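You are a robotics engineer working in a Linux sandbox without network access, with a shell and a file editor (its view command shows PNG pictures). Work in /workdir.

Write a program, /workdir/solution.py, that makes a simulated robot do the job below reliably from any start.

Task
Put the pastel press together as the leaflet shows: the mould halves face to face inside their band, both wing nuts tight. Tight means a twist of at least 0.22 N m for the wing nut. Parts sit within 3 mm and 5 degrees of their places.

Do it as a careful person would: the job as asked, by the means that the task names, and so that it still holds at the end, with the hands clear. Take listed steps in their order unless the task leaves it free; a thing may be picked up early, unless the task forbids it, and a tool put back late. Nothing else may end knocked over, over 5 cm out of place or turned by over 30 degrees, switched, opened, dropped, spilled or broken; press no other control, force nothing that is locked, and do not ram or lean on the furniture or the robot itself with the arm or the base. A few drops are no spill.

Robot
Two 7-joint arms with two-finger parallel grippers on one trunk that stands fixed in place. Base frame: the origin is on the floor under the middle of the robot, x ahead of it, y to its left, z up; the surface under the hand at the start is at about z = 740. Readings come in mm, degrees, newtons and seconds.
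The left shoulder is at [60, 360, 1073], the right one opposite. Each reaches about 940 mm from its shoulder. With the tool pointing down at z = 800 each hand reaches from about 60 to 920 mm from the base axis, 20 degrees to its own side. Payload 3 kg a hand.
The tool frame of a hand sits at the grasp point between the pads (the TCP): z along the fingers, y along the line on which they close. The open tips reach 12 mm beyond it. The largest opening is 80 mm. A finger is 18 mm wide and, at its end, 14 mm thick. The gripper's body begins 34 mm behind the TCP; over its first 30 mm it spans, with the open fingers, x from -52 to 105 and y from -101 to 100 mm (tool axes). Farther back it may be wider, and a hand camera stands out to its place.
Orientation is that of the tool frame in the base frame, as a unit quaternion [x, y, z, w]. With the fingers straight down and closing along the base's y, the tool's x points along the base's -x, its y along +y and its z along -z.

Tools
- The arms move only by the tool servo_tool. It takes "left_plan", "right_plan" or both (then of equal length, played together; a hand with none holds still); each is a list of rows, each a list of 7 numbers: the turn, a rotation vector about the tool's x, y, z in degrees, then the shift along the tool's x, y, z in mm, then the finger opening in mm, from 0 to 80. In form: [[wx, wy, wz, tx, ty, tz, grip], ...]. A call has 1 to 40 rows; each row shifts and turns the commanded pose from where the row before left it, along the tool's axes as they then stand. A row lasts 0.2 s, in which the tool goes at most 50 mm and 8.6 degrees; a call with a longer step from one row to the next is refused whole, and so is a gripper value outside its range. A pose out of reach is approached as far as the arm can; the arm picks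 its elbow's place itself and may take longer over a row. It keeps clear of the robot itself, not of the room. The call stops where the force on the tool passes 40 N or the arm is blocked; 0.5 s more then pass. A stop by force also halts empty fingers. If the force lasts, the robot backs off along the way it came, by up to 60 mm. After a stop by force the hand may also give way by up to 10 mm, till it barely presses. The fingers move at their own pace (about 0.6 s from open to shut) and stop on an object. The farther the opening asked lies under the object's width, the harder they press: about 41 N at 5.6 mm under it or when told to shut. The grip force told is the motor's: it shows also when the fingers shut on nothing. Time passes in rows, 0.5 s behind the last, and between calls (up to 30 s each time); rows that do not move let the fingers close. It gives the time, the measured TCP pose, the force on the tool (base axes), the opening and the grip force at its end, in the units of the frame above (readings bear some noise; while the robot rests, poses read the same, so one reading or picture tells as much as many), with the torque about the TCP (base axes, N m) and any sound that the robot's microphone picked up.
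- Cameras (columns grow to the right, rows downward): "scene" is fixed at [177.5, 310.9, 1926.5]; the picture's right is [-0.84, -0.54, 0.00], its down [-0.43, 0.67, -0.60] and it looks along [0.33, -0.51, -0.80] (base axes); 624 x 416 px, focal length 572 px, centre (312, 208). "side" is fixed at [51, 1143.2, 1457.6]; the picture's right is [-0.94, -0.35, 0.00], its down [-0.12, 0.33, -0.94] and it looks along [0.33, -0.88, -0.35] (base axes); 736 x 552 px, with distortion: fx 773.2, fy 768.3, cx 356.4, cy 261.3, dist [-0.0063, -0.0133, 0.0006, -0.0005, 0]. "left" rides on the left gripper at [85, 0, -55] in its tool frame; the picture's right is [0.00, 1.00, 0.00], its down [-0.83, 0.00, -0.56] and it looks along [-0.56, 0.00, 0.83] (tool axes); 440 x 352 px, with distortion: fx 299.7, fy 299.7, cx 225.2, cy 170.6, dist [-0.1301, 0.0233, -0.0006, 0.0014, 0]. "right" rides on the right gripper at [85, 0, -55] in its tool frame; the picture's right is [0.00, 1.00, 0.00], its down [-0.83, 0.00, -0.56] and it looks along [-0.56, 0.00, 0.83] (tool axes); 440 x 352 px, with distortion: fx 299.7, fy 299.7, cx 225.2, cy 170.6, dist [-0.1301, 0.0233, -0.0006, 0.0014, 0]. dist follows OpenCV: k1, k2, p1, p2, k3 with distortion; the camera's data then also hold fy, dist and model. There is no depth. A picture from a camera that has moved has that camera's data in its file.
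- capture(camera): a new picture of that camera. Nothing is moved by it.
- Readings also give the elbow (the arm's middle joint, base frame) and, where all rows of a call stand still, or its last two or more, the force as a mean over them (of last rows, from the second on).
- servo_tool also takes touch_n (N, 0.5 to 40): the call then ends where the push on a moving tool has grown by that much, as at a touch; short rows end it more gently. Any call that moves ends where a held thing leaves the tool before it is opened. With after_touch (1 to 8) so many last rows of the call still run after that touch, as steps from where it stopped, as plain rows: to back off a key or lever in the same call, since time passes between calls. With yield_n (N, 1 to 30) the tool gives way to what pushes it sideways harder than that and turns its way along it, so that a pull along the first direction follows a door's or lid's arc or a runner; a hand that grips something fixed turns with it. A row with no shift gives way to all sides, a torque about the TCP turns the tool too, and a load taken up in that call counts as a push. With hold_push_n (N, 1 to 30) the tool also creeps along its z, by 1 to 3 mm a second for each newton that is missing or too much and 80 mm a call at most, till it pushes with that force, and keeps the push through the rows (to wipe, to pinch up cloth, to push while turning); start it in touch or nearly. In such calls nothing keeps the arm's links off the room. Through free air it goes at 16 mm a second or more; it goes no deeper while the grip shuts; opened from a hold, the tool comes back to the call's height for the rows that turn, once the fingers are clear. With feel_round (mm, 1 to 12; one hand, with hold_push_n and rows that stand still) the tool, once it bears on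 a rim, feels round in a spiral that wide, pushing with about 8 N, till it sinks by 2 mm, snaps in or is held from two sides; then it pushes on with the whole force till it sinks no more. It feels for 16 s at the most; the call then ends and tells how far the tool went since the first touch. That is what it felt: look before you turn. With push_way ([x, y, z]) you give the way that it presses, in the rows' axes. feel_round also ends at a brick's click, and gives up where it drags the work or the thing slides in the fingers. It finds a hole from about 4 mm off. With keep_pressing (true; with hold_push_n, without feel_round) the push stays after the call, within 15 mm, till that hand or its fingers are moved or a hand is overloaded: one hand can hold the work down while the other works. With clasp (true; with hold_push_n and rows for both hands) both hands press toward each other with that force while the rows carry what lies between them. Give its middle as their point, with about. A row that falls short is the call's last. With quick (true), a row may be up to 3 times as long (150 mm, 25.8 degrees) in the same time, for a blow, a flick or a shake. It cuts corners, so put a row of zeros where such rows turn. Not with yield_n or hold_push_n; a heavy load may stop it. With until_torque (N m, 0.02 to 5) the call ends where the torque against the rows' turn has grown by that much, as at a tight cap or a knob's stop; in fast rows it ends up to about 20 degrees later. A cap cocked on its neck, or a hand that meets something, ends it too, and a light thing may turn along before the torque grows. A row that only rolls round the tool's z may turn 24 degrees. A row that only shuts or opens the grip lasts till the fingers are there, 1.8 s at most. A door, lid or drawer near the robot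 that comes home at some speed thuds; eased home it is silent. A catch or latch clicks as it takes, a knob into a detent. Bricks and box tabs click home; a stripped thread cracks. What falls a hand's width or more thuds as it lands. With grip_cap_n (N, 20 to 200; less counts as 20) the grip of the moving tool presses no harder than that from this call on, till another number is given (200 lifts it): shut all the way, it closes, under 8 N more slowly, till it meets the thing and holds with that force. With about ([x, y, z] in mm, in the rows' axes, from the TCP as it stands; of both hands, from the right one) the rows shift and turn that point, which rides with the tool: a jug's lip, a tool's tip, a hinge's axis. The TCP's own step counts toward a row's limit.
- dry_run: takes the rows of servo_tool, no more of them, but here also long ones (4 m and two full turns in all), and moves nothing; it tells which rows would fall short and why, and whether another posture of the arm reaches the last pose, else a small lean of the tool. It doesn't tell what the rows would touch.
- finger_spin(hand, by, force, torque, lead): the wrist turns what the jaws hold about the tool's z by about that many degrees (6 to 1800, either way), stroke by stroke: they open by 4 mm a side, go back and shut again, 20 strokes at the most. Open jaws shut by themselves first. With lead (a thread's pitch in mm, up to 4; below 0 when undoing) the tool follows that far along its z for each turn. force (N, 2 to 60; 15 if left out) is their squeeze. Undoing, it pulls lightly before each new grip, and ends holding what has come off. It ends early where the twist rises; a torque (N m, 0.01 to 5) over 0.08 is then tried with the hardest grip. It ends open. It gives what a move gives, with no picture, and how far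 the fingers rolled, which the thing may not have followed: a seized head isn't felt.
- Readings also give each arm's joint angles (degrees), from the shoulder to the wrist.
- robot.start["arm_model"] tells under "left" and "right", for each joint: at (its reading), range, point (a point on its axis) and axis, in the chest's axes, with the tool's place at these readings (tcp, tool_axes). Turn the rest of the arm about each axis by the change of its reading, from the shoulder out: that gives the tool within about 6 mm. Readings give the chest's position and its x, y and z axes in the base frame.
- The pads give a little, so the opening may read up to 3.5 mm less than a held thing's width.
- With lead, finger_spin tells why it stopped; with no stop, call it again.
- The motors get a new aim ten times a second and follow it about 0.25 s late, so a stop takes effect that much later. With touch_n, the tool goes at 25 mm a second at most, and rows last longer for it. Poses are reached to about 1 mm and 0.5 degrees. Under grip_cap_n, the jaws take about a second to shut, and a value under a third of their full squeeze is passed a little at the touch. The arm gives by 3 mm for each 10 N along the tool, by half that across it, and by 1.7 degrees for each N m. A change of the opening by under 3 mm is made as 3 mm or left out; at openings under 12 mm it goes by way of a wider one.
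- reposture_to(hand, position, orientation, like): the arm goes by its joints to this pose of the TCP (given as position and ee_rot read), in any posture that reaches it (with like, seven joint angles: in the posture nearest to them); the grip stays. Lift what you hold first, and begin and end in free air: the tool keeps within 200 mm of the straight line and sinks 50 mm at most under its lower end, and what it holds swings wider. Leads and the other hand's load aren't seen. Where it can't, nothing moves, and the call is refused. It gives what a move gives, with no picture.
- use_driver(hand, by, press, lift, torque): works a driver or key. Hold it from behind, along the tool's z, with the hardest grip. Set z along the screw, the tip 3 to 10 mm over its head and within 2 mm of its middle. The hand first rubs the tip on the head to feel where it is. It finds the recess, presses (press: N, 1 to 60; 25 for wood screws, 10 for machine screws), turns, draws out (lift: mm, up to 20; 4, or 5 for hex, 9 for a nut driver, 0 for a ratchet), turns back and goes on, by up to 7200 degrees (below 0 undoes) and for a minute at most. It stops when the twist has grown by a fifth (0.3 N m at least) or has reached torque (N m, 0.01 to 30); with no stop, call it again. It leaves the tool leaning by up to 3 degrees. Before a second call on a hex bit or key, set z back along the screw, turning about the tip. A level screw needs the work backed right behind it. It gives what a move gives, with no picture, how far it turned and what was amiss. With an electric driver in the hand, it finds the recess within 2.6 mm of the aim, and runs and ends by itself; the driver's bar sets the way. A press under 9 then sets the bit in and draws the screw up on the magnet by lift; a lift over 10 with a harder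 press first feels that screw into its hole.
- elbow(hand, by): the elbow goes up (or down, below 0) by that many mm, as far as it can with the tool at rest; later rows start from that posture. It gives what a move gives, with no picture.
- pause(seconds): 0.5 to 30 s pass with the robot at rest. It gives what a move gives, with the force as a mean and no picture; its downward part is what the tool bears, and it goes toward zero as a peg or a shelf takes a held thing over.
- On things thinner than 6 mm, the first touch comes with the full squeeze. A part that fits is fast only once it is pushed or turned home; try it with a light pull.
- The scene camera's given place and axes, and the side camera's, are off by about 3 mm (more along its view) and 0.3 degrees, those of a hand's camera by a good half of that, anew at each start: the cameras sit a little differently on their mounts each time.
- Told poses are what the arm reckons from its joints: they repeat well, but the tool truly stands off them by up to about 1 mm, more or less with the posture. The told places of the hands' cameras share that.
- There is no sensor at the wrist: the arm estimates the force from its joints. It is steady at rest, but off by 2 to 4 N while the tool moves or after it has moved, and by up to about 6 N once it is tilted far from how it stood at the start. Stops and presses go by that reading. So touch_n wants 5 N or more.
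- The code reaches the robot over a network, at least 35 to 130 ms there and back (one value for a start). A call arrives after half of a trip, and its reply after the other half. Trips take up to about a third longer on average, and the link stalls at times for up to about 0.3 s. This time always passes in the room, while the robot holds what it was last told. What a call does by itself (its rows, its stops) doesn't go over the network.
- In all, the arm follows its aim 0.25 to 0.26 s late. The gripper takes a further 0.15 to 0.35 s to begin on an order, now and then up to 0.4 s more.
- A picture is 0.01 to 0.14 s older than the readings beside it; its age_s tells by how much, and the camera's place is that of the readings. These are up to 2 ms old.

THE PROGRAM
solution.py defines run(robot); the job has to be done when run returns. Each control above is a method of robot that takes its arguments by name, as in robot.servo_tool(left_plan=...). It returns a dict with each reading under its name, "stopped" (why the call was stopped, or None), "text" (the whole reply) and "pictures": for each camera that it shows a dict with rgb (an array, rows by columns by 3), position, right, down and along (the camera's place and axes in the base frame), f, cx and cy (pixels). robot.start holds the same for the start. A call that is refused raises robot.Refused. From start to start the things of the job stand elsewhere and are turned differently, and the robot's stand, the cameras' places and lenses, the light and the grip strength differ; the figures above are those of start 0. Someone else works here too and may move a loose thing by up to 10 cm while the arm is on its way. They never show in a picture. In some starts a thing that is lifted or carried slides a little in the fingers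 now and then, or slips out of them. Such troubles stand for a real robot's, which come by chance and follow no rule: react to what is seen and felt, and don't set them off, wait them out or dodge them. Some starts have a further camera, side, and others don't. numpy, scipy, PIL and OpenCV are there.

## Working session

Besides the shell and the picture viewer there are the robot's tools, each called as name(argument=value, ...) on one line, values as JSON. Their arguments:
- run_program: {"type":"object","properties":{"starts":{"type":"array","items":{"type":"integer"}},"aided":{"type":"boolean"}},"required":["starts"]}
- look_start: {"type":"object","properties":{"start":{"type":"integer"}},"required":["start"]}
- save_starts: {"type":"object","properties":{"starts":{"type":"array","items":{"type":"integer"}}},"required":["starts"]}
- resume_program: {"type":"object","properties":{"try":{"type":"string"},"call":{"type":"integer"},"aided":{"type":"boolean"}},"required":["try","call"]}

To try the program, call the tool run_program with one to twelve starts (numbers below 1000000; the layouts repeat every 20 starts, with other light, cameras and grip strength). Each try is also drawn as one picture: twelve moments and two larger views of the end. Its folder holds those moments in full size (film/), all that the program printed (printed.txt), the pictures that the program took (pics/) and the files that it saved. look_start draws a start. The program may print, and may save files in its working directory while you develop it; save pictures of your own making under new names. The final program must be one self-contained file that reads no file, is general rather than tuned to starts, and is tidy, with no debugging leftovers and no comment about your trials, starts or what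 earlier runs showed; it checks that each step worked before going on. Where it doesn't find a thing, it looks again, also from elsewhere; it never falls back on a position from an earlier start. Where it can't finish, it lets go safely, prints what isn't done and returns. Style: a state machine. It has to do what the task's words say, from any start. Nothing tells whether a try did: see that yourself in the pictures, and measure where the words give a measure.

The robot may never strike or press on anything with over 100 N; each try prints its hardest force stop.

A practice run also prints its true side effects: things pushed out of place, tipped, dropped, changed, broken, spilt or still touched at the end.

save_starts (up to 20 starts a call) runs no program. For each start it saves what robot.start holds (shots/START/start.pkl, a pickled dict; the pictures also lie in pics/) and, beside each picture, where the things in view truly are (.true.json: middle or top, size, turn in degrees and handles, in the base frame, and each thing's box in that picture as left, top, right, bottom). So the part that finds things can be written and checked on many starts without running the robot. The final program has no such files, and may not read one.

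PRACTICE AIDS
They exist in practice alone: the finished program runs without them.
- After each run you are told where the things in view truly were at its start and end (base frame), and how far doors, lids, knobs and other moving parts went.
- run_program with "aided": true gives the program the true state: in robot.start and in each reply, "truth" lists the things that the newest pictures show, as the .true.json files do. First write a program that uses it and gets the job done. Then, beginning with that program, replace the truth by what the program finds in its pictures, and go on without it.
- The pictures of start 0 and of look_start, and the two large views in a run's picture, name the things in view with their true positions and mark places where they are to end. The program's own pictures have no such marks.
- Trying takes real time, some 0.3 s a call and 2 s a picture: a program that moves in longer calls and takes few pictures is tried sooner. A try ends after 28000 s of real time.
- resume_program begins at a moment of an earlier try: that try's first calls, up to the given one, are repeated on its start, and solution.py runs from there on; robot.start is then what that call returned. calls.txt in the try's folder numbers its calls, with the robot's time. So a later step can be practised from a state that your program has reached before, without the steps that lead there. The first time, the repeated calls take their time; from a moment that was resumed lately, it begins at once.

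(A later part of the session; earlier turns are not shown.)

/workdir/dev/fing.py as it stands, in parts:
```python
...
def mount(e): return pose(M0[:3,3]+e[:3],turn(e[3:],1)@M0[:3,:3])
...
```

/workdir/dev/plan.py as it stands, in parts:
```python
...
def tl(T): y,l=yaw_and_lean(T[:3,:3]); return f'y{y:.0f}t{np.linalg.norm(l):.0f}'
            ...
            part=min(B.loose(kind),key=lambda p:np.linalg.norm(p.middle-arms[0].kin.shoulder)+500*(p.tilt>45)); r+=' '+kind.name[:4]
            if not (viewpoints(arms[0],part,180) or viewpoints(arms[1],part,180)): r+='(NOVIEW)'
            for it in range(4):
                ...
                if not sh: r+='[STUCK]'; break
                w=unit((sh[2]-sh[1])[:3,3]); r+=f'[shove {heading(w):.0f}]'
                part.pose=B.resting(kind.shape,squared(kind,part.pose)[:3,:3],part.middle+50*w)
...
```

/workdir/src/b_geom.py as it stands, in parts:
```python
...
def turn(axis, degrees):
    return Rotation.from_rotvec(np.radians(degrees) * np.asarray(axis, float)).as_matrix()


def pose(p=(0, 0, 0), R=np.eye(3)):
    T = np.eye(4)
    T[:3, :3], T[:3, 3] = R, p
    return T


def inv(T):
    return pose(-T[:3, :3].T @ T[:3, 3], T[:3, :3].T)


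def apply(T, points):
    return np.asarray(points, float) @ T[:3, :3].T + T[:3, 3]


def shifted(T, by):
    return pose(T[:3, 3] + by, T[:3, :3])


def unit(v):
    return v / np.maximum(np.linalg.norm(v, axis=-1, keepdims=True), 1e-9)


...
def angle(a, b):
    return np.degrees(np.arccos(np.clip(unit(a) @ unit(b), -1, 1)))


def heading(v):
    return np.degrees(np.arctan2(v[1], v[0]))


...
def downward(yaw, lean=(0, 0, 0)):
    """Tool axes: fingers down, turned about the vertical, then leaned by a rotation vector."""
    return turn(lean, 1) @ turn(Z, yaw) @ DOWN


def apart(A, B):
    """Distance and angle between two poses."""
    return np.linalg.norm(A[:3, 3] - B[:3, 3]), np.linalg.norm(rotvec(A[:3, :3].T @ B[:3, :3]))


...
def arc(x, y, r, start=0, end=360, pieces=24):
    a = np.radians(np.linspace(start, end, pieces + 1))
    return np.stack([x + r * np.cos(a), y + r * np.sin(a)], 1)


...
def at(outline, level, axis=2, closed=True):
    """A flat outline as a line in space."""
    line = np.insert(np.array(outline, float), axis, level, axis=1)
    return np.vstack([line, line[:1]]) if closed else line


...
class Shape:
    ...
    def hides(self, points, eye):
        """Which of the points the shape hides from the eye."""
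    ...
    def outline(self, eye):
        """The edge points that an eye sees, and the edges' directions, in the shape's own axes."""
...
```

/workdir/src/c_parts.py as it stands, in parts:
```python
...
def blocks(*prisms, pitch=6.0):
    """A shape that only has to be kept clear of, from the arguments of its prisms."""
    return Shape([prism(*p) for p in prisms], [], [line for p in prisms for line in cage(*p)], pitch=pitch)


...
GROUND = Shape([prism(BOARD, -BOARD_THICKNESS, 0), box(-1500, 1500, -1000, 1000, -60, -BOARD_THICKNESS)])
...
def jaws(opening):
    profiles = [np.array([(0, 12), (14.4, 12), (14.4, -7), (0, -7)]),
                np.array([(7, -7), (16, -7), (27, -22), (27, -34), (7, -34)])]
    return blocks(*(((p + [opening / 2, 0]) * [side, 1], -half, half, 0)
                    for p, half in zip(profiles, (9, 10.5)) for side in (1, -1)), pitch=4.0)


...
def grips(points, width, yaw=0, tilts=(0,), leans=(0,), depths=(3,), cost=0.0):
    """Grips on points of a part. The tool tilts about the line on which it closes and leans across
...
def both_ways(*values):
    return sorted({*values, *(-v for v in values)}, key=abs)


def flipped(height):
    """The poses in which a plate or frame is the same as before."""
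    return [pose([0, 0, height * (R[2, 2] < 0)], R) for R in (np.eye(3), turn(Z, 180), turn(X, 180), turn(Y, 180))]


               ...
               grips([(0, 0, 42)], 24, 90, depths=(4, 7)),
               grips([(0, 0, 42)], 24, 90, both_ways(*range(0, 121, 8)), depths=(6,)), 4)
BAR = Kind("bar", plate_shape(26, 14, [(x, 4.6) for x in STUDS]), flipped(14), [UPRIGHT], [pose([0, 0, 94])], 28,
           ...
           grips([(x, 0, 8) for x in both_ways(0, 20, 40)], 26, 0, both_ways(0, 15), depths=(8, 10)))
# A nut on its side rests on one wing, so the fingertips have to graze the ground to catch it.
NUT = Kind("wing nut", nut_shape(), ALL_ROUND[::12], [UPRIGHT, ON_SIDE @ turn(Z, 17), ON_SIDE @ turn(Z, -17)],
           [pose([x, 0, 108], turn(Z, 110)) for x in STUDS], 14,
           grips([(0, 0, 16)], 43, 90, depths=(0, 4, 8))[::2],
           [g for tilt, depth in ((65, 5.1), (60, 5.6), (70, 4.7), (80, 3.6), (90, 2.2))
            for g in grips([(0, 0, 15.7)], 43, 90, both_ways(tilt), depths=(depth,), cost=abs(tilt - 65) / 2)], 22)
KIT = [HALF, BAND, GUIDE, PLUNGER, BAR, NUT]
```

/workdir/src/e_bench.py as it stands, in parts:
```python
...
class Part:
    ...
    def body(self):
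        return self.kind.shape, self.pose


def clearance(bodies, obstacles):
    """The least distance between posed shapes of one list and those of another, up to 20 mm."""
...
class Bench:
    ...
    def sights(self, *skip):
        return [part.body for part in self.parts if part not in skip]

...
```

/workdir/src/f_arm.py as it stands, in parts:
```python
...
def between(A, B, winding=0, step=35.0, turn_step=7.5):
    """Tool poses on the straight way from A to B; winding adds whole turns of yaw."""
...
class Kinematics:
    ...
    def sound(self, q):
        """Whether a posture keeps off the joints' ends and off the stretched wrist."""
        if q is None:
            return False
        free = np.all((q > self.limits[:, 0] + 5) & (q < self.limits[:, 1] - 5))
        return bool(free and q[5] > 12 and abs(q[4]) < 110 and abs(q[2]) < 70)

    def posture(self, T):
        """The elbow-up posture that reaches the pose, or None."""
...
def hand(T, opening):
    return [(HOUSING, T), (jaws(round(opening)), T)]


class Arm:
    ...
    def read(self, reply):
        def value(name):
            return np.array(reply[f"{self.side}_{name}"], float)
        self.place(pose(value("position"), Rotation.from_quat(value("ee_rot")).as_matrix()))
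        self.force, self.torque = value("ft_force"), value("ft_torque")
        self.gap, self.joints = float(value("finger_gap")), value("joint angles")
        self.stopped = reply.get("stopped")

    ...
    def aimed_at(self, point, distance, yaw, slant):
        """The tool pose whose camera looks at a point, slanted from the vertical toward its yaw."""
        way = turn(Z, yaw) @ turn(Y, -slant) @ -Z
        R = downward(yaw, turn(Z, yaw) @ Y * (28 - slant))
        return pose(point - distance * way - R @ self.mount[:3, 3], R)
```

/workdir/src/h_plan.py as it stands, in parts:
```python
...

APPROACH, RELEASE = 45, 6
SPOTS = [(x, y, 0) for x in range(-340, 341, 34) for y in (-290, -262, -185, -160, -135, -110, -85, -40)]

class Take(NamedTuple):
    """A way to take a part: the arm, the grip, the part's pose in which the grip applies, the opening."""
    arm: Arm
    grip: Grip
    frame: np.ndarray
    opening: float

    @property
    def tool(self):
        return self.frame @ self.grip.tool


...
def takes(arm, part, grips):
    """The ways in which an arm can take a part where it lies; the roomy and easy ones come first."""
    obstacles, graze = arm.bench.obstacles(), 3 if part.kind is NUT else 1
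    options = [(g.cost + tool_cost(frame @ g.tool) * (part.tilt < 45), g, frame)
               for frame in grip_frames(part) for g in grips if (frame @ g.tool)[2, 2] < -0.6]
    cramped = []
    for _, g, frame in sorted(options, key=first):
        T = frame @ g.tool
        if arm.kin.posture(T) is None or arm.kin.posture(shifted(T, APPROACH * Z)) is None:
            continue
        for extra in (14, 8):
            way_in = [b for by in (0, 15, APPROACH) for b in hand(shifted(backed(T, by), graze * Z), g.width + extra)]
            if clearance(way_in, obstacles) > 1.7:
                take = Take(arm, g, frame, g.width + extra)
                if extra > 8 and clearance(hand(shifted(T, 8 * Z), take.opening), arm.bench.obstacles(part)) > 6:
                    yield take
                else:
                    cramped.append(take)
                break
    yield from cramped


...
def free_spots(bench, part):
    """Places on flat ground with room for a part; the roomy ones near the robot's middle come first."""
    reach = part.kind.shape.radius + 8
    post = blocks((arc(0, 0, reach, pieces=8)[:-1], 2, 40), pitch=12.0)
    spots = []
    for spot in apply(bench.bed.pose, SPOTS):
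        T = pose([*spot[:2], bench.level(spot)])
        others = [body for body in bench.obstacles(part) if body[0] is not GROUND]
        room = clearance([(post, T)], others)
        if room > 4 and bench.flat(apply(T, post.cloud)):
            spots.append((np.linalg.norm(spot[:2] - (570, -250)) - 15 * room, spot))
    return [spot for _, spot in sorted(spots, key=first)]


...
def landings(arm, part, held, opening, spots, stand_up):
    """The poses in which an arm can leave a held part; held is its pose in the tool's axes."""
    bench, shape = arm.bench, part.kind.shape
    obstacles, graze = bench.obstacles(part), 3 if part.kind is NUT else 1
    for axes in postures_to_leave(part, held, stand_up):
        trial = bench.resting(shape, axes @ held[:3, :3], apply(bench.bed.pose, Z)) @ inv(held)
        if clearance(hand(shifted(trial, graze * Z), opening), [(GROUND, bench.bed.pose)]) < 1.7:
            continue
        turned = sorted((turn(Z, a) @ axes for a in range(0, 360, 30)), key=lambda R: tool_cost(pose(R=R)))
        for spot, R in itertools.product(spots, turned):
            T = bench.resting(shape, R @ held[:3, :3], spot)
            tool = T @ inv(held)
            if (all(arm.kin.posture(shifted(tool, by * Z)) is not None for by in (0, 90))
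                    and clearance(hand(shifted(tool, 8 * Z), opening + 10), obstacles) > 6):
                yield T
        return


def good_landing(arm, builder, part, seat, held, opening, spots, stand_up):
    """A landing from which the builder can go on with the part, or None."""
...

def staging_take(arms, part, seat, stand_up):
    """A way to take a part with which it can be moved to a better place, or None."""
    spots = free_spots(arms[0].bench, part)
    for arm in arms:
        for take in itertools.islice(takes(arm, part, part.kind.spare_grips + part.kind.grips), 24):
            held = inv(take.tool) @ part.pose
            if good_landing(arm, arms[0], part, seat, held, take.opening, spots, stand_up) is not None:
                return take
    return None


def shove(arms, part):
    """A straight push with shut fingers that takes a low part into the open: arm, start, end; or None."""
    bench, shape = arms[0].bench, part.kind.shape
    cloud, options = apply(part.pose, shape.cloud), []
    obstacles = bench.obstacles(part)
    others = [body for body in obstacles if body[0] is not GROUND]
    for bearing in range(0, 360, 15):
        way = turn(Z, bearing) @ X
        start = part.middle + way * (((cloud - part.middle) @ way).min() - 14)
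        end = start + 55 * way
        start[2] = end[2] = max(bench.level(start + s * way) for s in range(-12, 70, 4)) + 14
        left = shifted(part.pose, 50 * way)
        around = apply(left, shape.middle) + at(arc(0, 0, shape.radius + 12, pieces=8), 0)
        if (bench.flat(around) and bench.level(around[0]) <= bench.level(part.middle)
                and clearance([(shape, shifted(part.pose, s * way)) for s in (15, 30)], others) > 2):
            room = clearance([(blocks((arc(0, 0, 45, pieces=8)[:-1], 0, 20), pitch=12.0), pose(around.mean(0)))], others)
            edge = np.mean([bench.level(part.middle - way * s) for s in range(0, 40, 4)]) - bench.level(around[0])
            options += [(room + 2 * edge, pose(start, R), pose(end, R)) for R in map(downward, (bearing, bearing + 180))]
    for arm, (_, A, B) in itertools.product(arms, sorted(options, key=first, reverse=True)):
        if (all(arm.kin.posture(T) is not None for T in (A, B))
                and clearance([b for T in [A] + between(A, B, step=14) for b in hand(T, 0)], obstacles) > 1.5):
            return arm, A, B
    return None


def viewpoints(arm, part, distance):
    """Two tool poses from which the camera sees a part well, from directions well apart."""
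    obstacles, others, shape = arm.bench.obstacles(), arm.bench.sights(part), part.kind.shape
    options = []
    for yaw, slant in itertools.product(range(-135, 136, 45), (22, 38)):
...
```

```bash
cd /workdir && python3 - <<'E'
s=open('src/f_arm.py').read()
s=s.replace('''        """Whether a posture keeps off the joints' ends and off the stretched wrist."""''','''        """Whether a posture keeps off the joints' ends and isn't wrung."""''')
s=s.replace("q[5] > 12 and abs(q[4]) < 110","q[5] > -12 and abs(q[4]) < 110")
open('src/f_arm.py','w').write(s)

s=open('src/c_parts.py').read()
s=s.replace('''               grips([(0, 0, 42)], 24, 90, both_ways(*range(0, 121, 8)), depths=(6,)), 4)''','''               plunger_grips(), 4)''')
s=s.replace('''           [g for tilt, depth in ((65, 5.1), (60, 5.6), (70, 4.7), (80, 3.6), (90, 2.2))
            for g in grips([(0, 0, 15.7)], 43, 90, both_ways(tilt), depths=(depth,), cost=abs(tilt - 65) / 2)], 22)''','''           nut_grips(), 22)''')
s=s.replace('''# A nut on its side rests on one wing, so the fingertips have to graze the ground to catch it.
''','')
s=s.replace('''def flipped(height):''','''def plunger_grips():
    """Grips across the head at all tilts, and end to end on a plunger that lies with its y up."""
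    across = [g for tilt in range(0, 121, 8)
              for g in grips([(0, 0, 42)], 24, 90, both_ways(tilt), depths=(6,), cost=abs(tilt - 44) / 5)]
    ends = grips([(0, -25, 4)], 51, 0, both_ways(0, 12, 24, 36), depths=(4,), cost=20)
    return across + [g._replace(tool=pose(R=turn(X, -83)) @ g.tool) for g in ends]


def nut_grips():
    """Grips across the wings of a lying nut. It rests on one wing, so the fingertips graze the ground."""
    return [g for tilt, depth in ((65, 5.1), (60, 5.6), (70, 4.7), (80, 3.6), (90, 2.2))
            for g in grips([(0, 0, 15.7)], 43, 90, both_ways(tilt), depths=(depth,), cost=abs(tilt - 65) / 2)]


def flipped(height):''')
open('src/c_parts.py','w').write(s)

s=open('src/h_plan.py').read()
s=s.replace("for y in (-290, -262, -185, -160, -135, -110, -85, -40)]","for y in (-285, -185, -160, -135, -110, -85, -40)]")
s=s.replace('''    opening: float

''','''    opening: float
    cost: float

''')
s=s.replace("obstacles, graze = arm.bench.obstacles(), 3 if part.kind is NUT else 1\n    options","obstacles, graze = arm.bench.obstacles(), 4.5 if part.kind is NUT else 2\n    options")
s=s.replace("for _, g, frame in sorted(options, key=first):","for cost, g, frame in sorted(options, key=first):")
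s=s.replace("take = Take(arm, g, frame, g.width + extra)","take = Take(arm, g, frame, g.width + extra, cost + 3 * (arm.side == \"left\"))")
s=s.replace("cramped.append(take)","cramped.append(take._replace(cost=take.cost + 15))")
s=s.replace("(570, -250)","(590, -250)")
s=s.replace('''    obstacles, graze = bench.obstacles(part), 3 if part.kind is NUT else 1
    for axes''','''    obstacles, graze = bench.obstacles(part), 0 if stand_up and part.tilt > 45 else 4.5
    for axes''')
s=s.replace('''        if clearance(hand(shifted(trial, graze * Z), opening), [(GROUND, bench.bed.pose)]) < 1.7:''','''        if axes[2, 2] > -0.5 or clearance(hand(shifted(trial, graze * Z), opening), [(GROUND, bench.bed.pose)]) < 1:''')
i=s.index('def staging_take(')
s=s[:i]+'''def staging_take(arms, part, seat, stand_up):
    """A way to take a part with which it can be moved to a better place, or None."""
    spots, found = free_spots(arms[0].bench, part), []
    for arm in arms:
        for take in itertools.islice(takes(arm, part, part.kind.spare_grips + part.kind.grips), 24):
            held = inv(take.tool) @ part.pose
            if good_landing(arm, arms[0], part, seat, held, take.opening, spots, stand_up) is not None:
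                found.append(take)
                break
    return min(found, key=lambda take: take.cost, default=None)


def shove_ways(bench, part):
    """The level directions in which a part can be pushed into the open, each with its merit."""
    shape, level = part.kind.shape, bench.level(part.middle)
    others = [body for body in bench.obstacles(part) if body[0] is not GROUND]
    post = blocks((arc(0, 0, shape.radius + 25, pieces=8)[:-1], 0, 20), pitch=12.0)
    for bearing in range(0, 360, 15):
        way = turn(Z, bearing) @ X
        end = part.middle + SHOVE * way
        passing = clearance([(shape, shifted(part.pose, s * way)) for s in (15, 30, SHOVE)], others)
        if passing > 2 and bench.level(end) <= level:
            flat = np.mean([bench.level(p) == bench.level(end) for p in end + at(arc(0, 0, 35), 0)])
            yield clearance([(post, pose(end))], others) + 100 * flat - end[0] / 30, way


def shove(arms, part):
    """A straight push with shut fingers that takes a low part into the open: arm, start, end; or None."""
    bench, options = arms[0].bench, []
    obstacles, cloud = bench.obstacles(), apply(part.pose, part.kind.shape.cloud)
    for (merit, way), aside, lean, spin in itertools.product(
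            shove_ways(bench, part), both_ways(0, 10, 20), (0, 15, 28), range(0, 360, 90)):
        point = part.middle + aside * np.cross(Z, way)
        R = downward(heading(way) + spin, -lean * Y)
        tips = jaws(0).cloud @ R.T
        low = tips[tips[:, 2] < tips[:, 2].min() + 10]
        point[2] = max(bench.level(point + s * way) for s in range(-45, SHOVE, 5)) + 2 - tips[:, 2].min()
        point -= low.mean(0) * [1, 1, 0]
        across = np.cross(Z, way)
        met = cloud[(np.abs((cloud - point - low.mean(0)) @ across) < np.ptp(low @ across) / 2)
                    & (cloud[:, 2] > point[2] + tips[:, 2].min() + 2)]
        if len(met) > 3:
            start = point + way * (((met - point) @ way).min() - (low @ way).max() - 6)
            options.append((abs(aside) + lean / 3 + spin % 180 / 18 - merit, pose(start, R), way))
    for (_, A, way), arm in itertools.product(sorted(options, key=first), arms):
        B = shifted(A, SHOVE * way)
        if (clearance(hand(A, 0) + hand(shifted(A, 25 * Z), 0), obstacles) > 1.5
                and all(arm.kin.posture(T) is not None for T in (A, B, shifted(A, APPROACH * Z)))
                and clearance([b for T in between(A, B, step=17) for b in hand(T, 0)], bench.obstacles(part)) > 1.5):
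            return arm, A, B
    return None


def viewpoints(arm, part):
    """Two tool poses from which the camera sees a part well, from directions well apart."""
    obstacles, others, shape = arm.bench.obstacles(), arm.bench.sights(part), part.kind.shape
    options = []
    for yaw, slant in itertools.product(range(-120, 121, 30), (22, 36, 50)):
        for extra in (0, 60, 120):
            T = arm.aimed_at(part.middle, 120 + shape.radius + extra, yaw, slant)
            if arm.kin.posture(T) is not None and clearance(hand(T, 80), obstacles) > 12:
                eye = apply(T, arm.mount[:3, 3])
                points = apply(part.pose, shape.outline(apply(inv(part.pose), eye))[0])
                hidden = np.any([other.hides(apply(inv(P), points), apply(inv(P), eye)) for other, P in others], 0)
                options.append((1 - hidden.mean() - abs(yaw) / 2000 - (extra + slant) / 400, unit(eye - part.middle), T))
                break
    pairs = [(a[0] + b[0] + min(angle(a[1], b[1]), 35) / 50, [a[2], b[2]]) for a, b in itertools.combinations(options, 2)]
    return max(pairs, key=first, default=(0, []))
'''
s=s.replace("APPROACH, RELEASE = 45, 6","APPROACH, RELEASE, SHOVE = 45, 6, 50")
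open('src/h_plan.py','w').write(s)
s=open('dev/plan.py').read()
s=s.replace("if not (viewpoints(arms[0],part,180) or viewpoints(arms[1],part,180)): r+='(NOVIEW)'","vp=max(viewpoints(a,part)[0] for a in arms); r+=f'(V{vp:.1f})' if vp<2.2 else ''")
s=s.replace("r+=f'[shove {heading(w):.0f}]'","r+=f'[shove{sh[0].side[0]} {heading(w):.0f} {tl(sh[1])}]'")
open('dev/plan.py','w').write(s)
E
export OMP_NUM_THREADS=1 OPENBLAS_NUM_THREADS=1; (timeout 550 python3 dev/plan.py 0 1 2 3 4 5 6 7 8 9 > tmp/o1 2>&1 &  timeout 550 python3 dev/plan.py 10 11 12 13 14 15 16 17 18 19 > tmp/o2 2>&1; wait); cat tmp/o1 tmp/o2 | sed 's/ band guid / /; s/plun plun plun/P3/; s/moul/m/g; s/wing/w/g'
```

```text
0: m m P3 bar w[rS y91t25>y1t25 536,-300][rU y-179t25>y-59t47 550,-303] w[rS y109t10>y79t10 550,-289][rU y79t25>y-41t47 551,-302] 7 s
1: m m[lU y49t0>y-11t0 625,-19] P3 bar w[rU y-42t20>y-102t52 547,-203] w[rU y102t25>y42t47 551,-198] 7 s
2: m m P3 bar w[rU y36t25>y36t47 551,-198] w[rU y41t25>y-49t47 550,-203] 5 s
3: m m[rU y39t25>y9t25 745,-56] P3[rU y-4t8>y-4t5 497,-249] bar w[shover 180 y180t0][lU y-89t25>y61t47 600,-246] w[shover -105 y-105t0][rU y-104t25>y-44t47 601,-252] 8 s
4: m m[lU y-75t0>y15t0 696,-7] P3 bar w[rU y-159t25>y-39t47 551,-202] w[rU y-18t20>y102t52 547,-197] 6 s
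5: m m[rU y59t12>y-1t12 695,-55] P3[shover -165 y15t15][rU y85t19>y115t60 622,-246] bar w[rU y-164t25>y-44t47 550,-249] w[rU y41t25>y41t47 550,-244] 8 s
6: m[lU y-54t0>y6t0 694,-41] m[lU y56t0>y-34t0 699,-21] P3 bar w[lU y-114t25>y36t47 551,-198] w[rU y-175t25>y-55t47 550,-203] 6 s
7: m m[lU y-90t0>y0t0 648,-41] P3 bar w[lU y-67t25>y53t47 550,-197] w[rS y68t25>y8t25 536,-202][rU y-172t25>y-52t47 550,-203] 7 s
8: m[lU y-60t0>y0t0 622,-41] m[lU y79t0>y-11t0 624,-20] P3 bar w[shover 180 y180t0][rS y17t10>y-13t10 608,-339][rU y-13t20>y-43t52 600,-339] w[lU y32t24>y62t47 549,-197] 8 s
9: m m[lU y-80t0>y10t0 692,-36] P3[rS y159t12>y9t12 595,-90][rU y99t27>y129t53 623,-249] bar w[rU y-166t24>y44t47 551,-248] w[shover 75 y75t0][rS y16t10>y76t10 552,-239][rU y76t25>y-44t47 551,-253] 12 s
10: m m P3 bar w[shover 180 y180t0][lS y-139t25>y41t25 538,-208][rU y-139t25>y41t47 549,-198] w[rU y74t27>y44t47 549,-197] 7 s
11: m m[lU y68t0>y8t0 645,-20] P3(V2.2)[STUCK] bar w[lU y-64t25>y56t47 549,-199] w[rU y66t26>y-54t47 549,-205] 14 s
12: m m[lU y-23t0>y7t0 649,-41] P3 bar w w[rS y98t25>y-52t25 540,-191][rU y128t25>y-52t47 550,-203] 6 s
13: m[lU y-63t0>y-3t0 645,-40] m[lU y0t0>y0t0 645,-18] P3 bar w[shover 180 y180t0][lU y-41t25>y49t47 549,-197] w[rU y129t22>y-51t47 549,-203] 8 s
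14: m m P3[rU y0t19>y60t60 598,-163] bar w[rU y166t25>y-44t47 550,-303] w[shover -150 y30t0][shover 180 y-0t0][rU y-26t20>y-86t52 547,-304] 7 s
15: m[lU y-43t0>y-13t0 625,-20] m[lU y-20t0>y10t0 625,-42] P3 bar w[shover 180 y180t0][lU y-11t25>y49t47 550,-198] w[rU y-71t22>y-41t47 550,-203] 8 s
16: m m P3 bar w[shover 180 y180t0][rU y73t25>y43t47 551,-248] w[rU y2t25>y-58t47 550,-253] 6 s
17: m m P3 bar w[rU y70t25>y40t47 550,-199] w[rU y159t20>y-81t52 548,-205] 5 s
18: m m[lU y-80t39>y10t39 672,-69] P3 bar w[shover 180 y180t0][rU y150t25>y-60t47 600,-253] w[rU y-62t28>y58t47 600,-247] 7 s
19: m m[lU y-90t0>y0t0 648,-41] P3 bar w[rU y60t25>y60t47 550,-197] w[shover 165 y165t0][rU y-71t25>y-41t47 551,-202] 7 s
```

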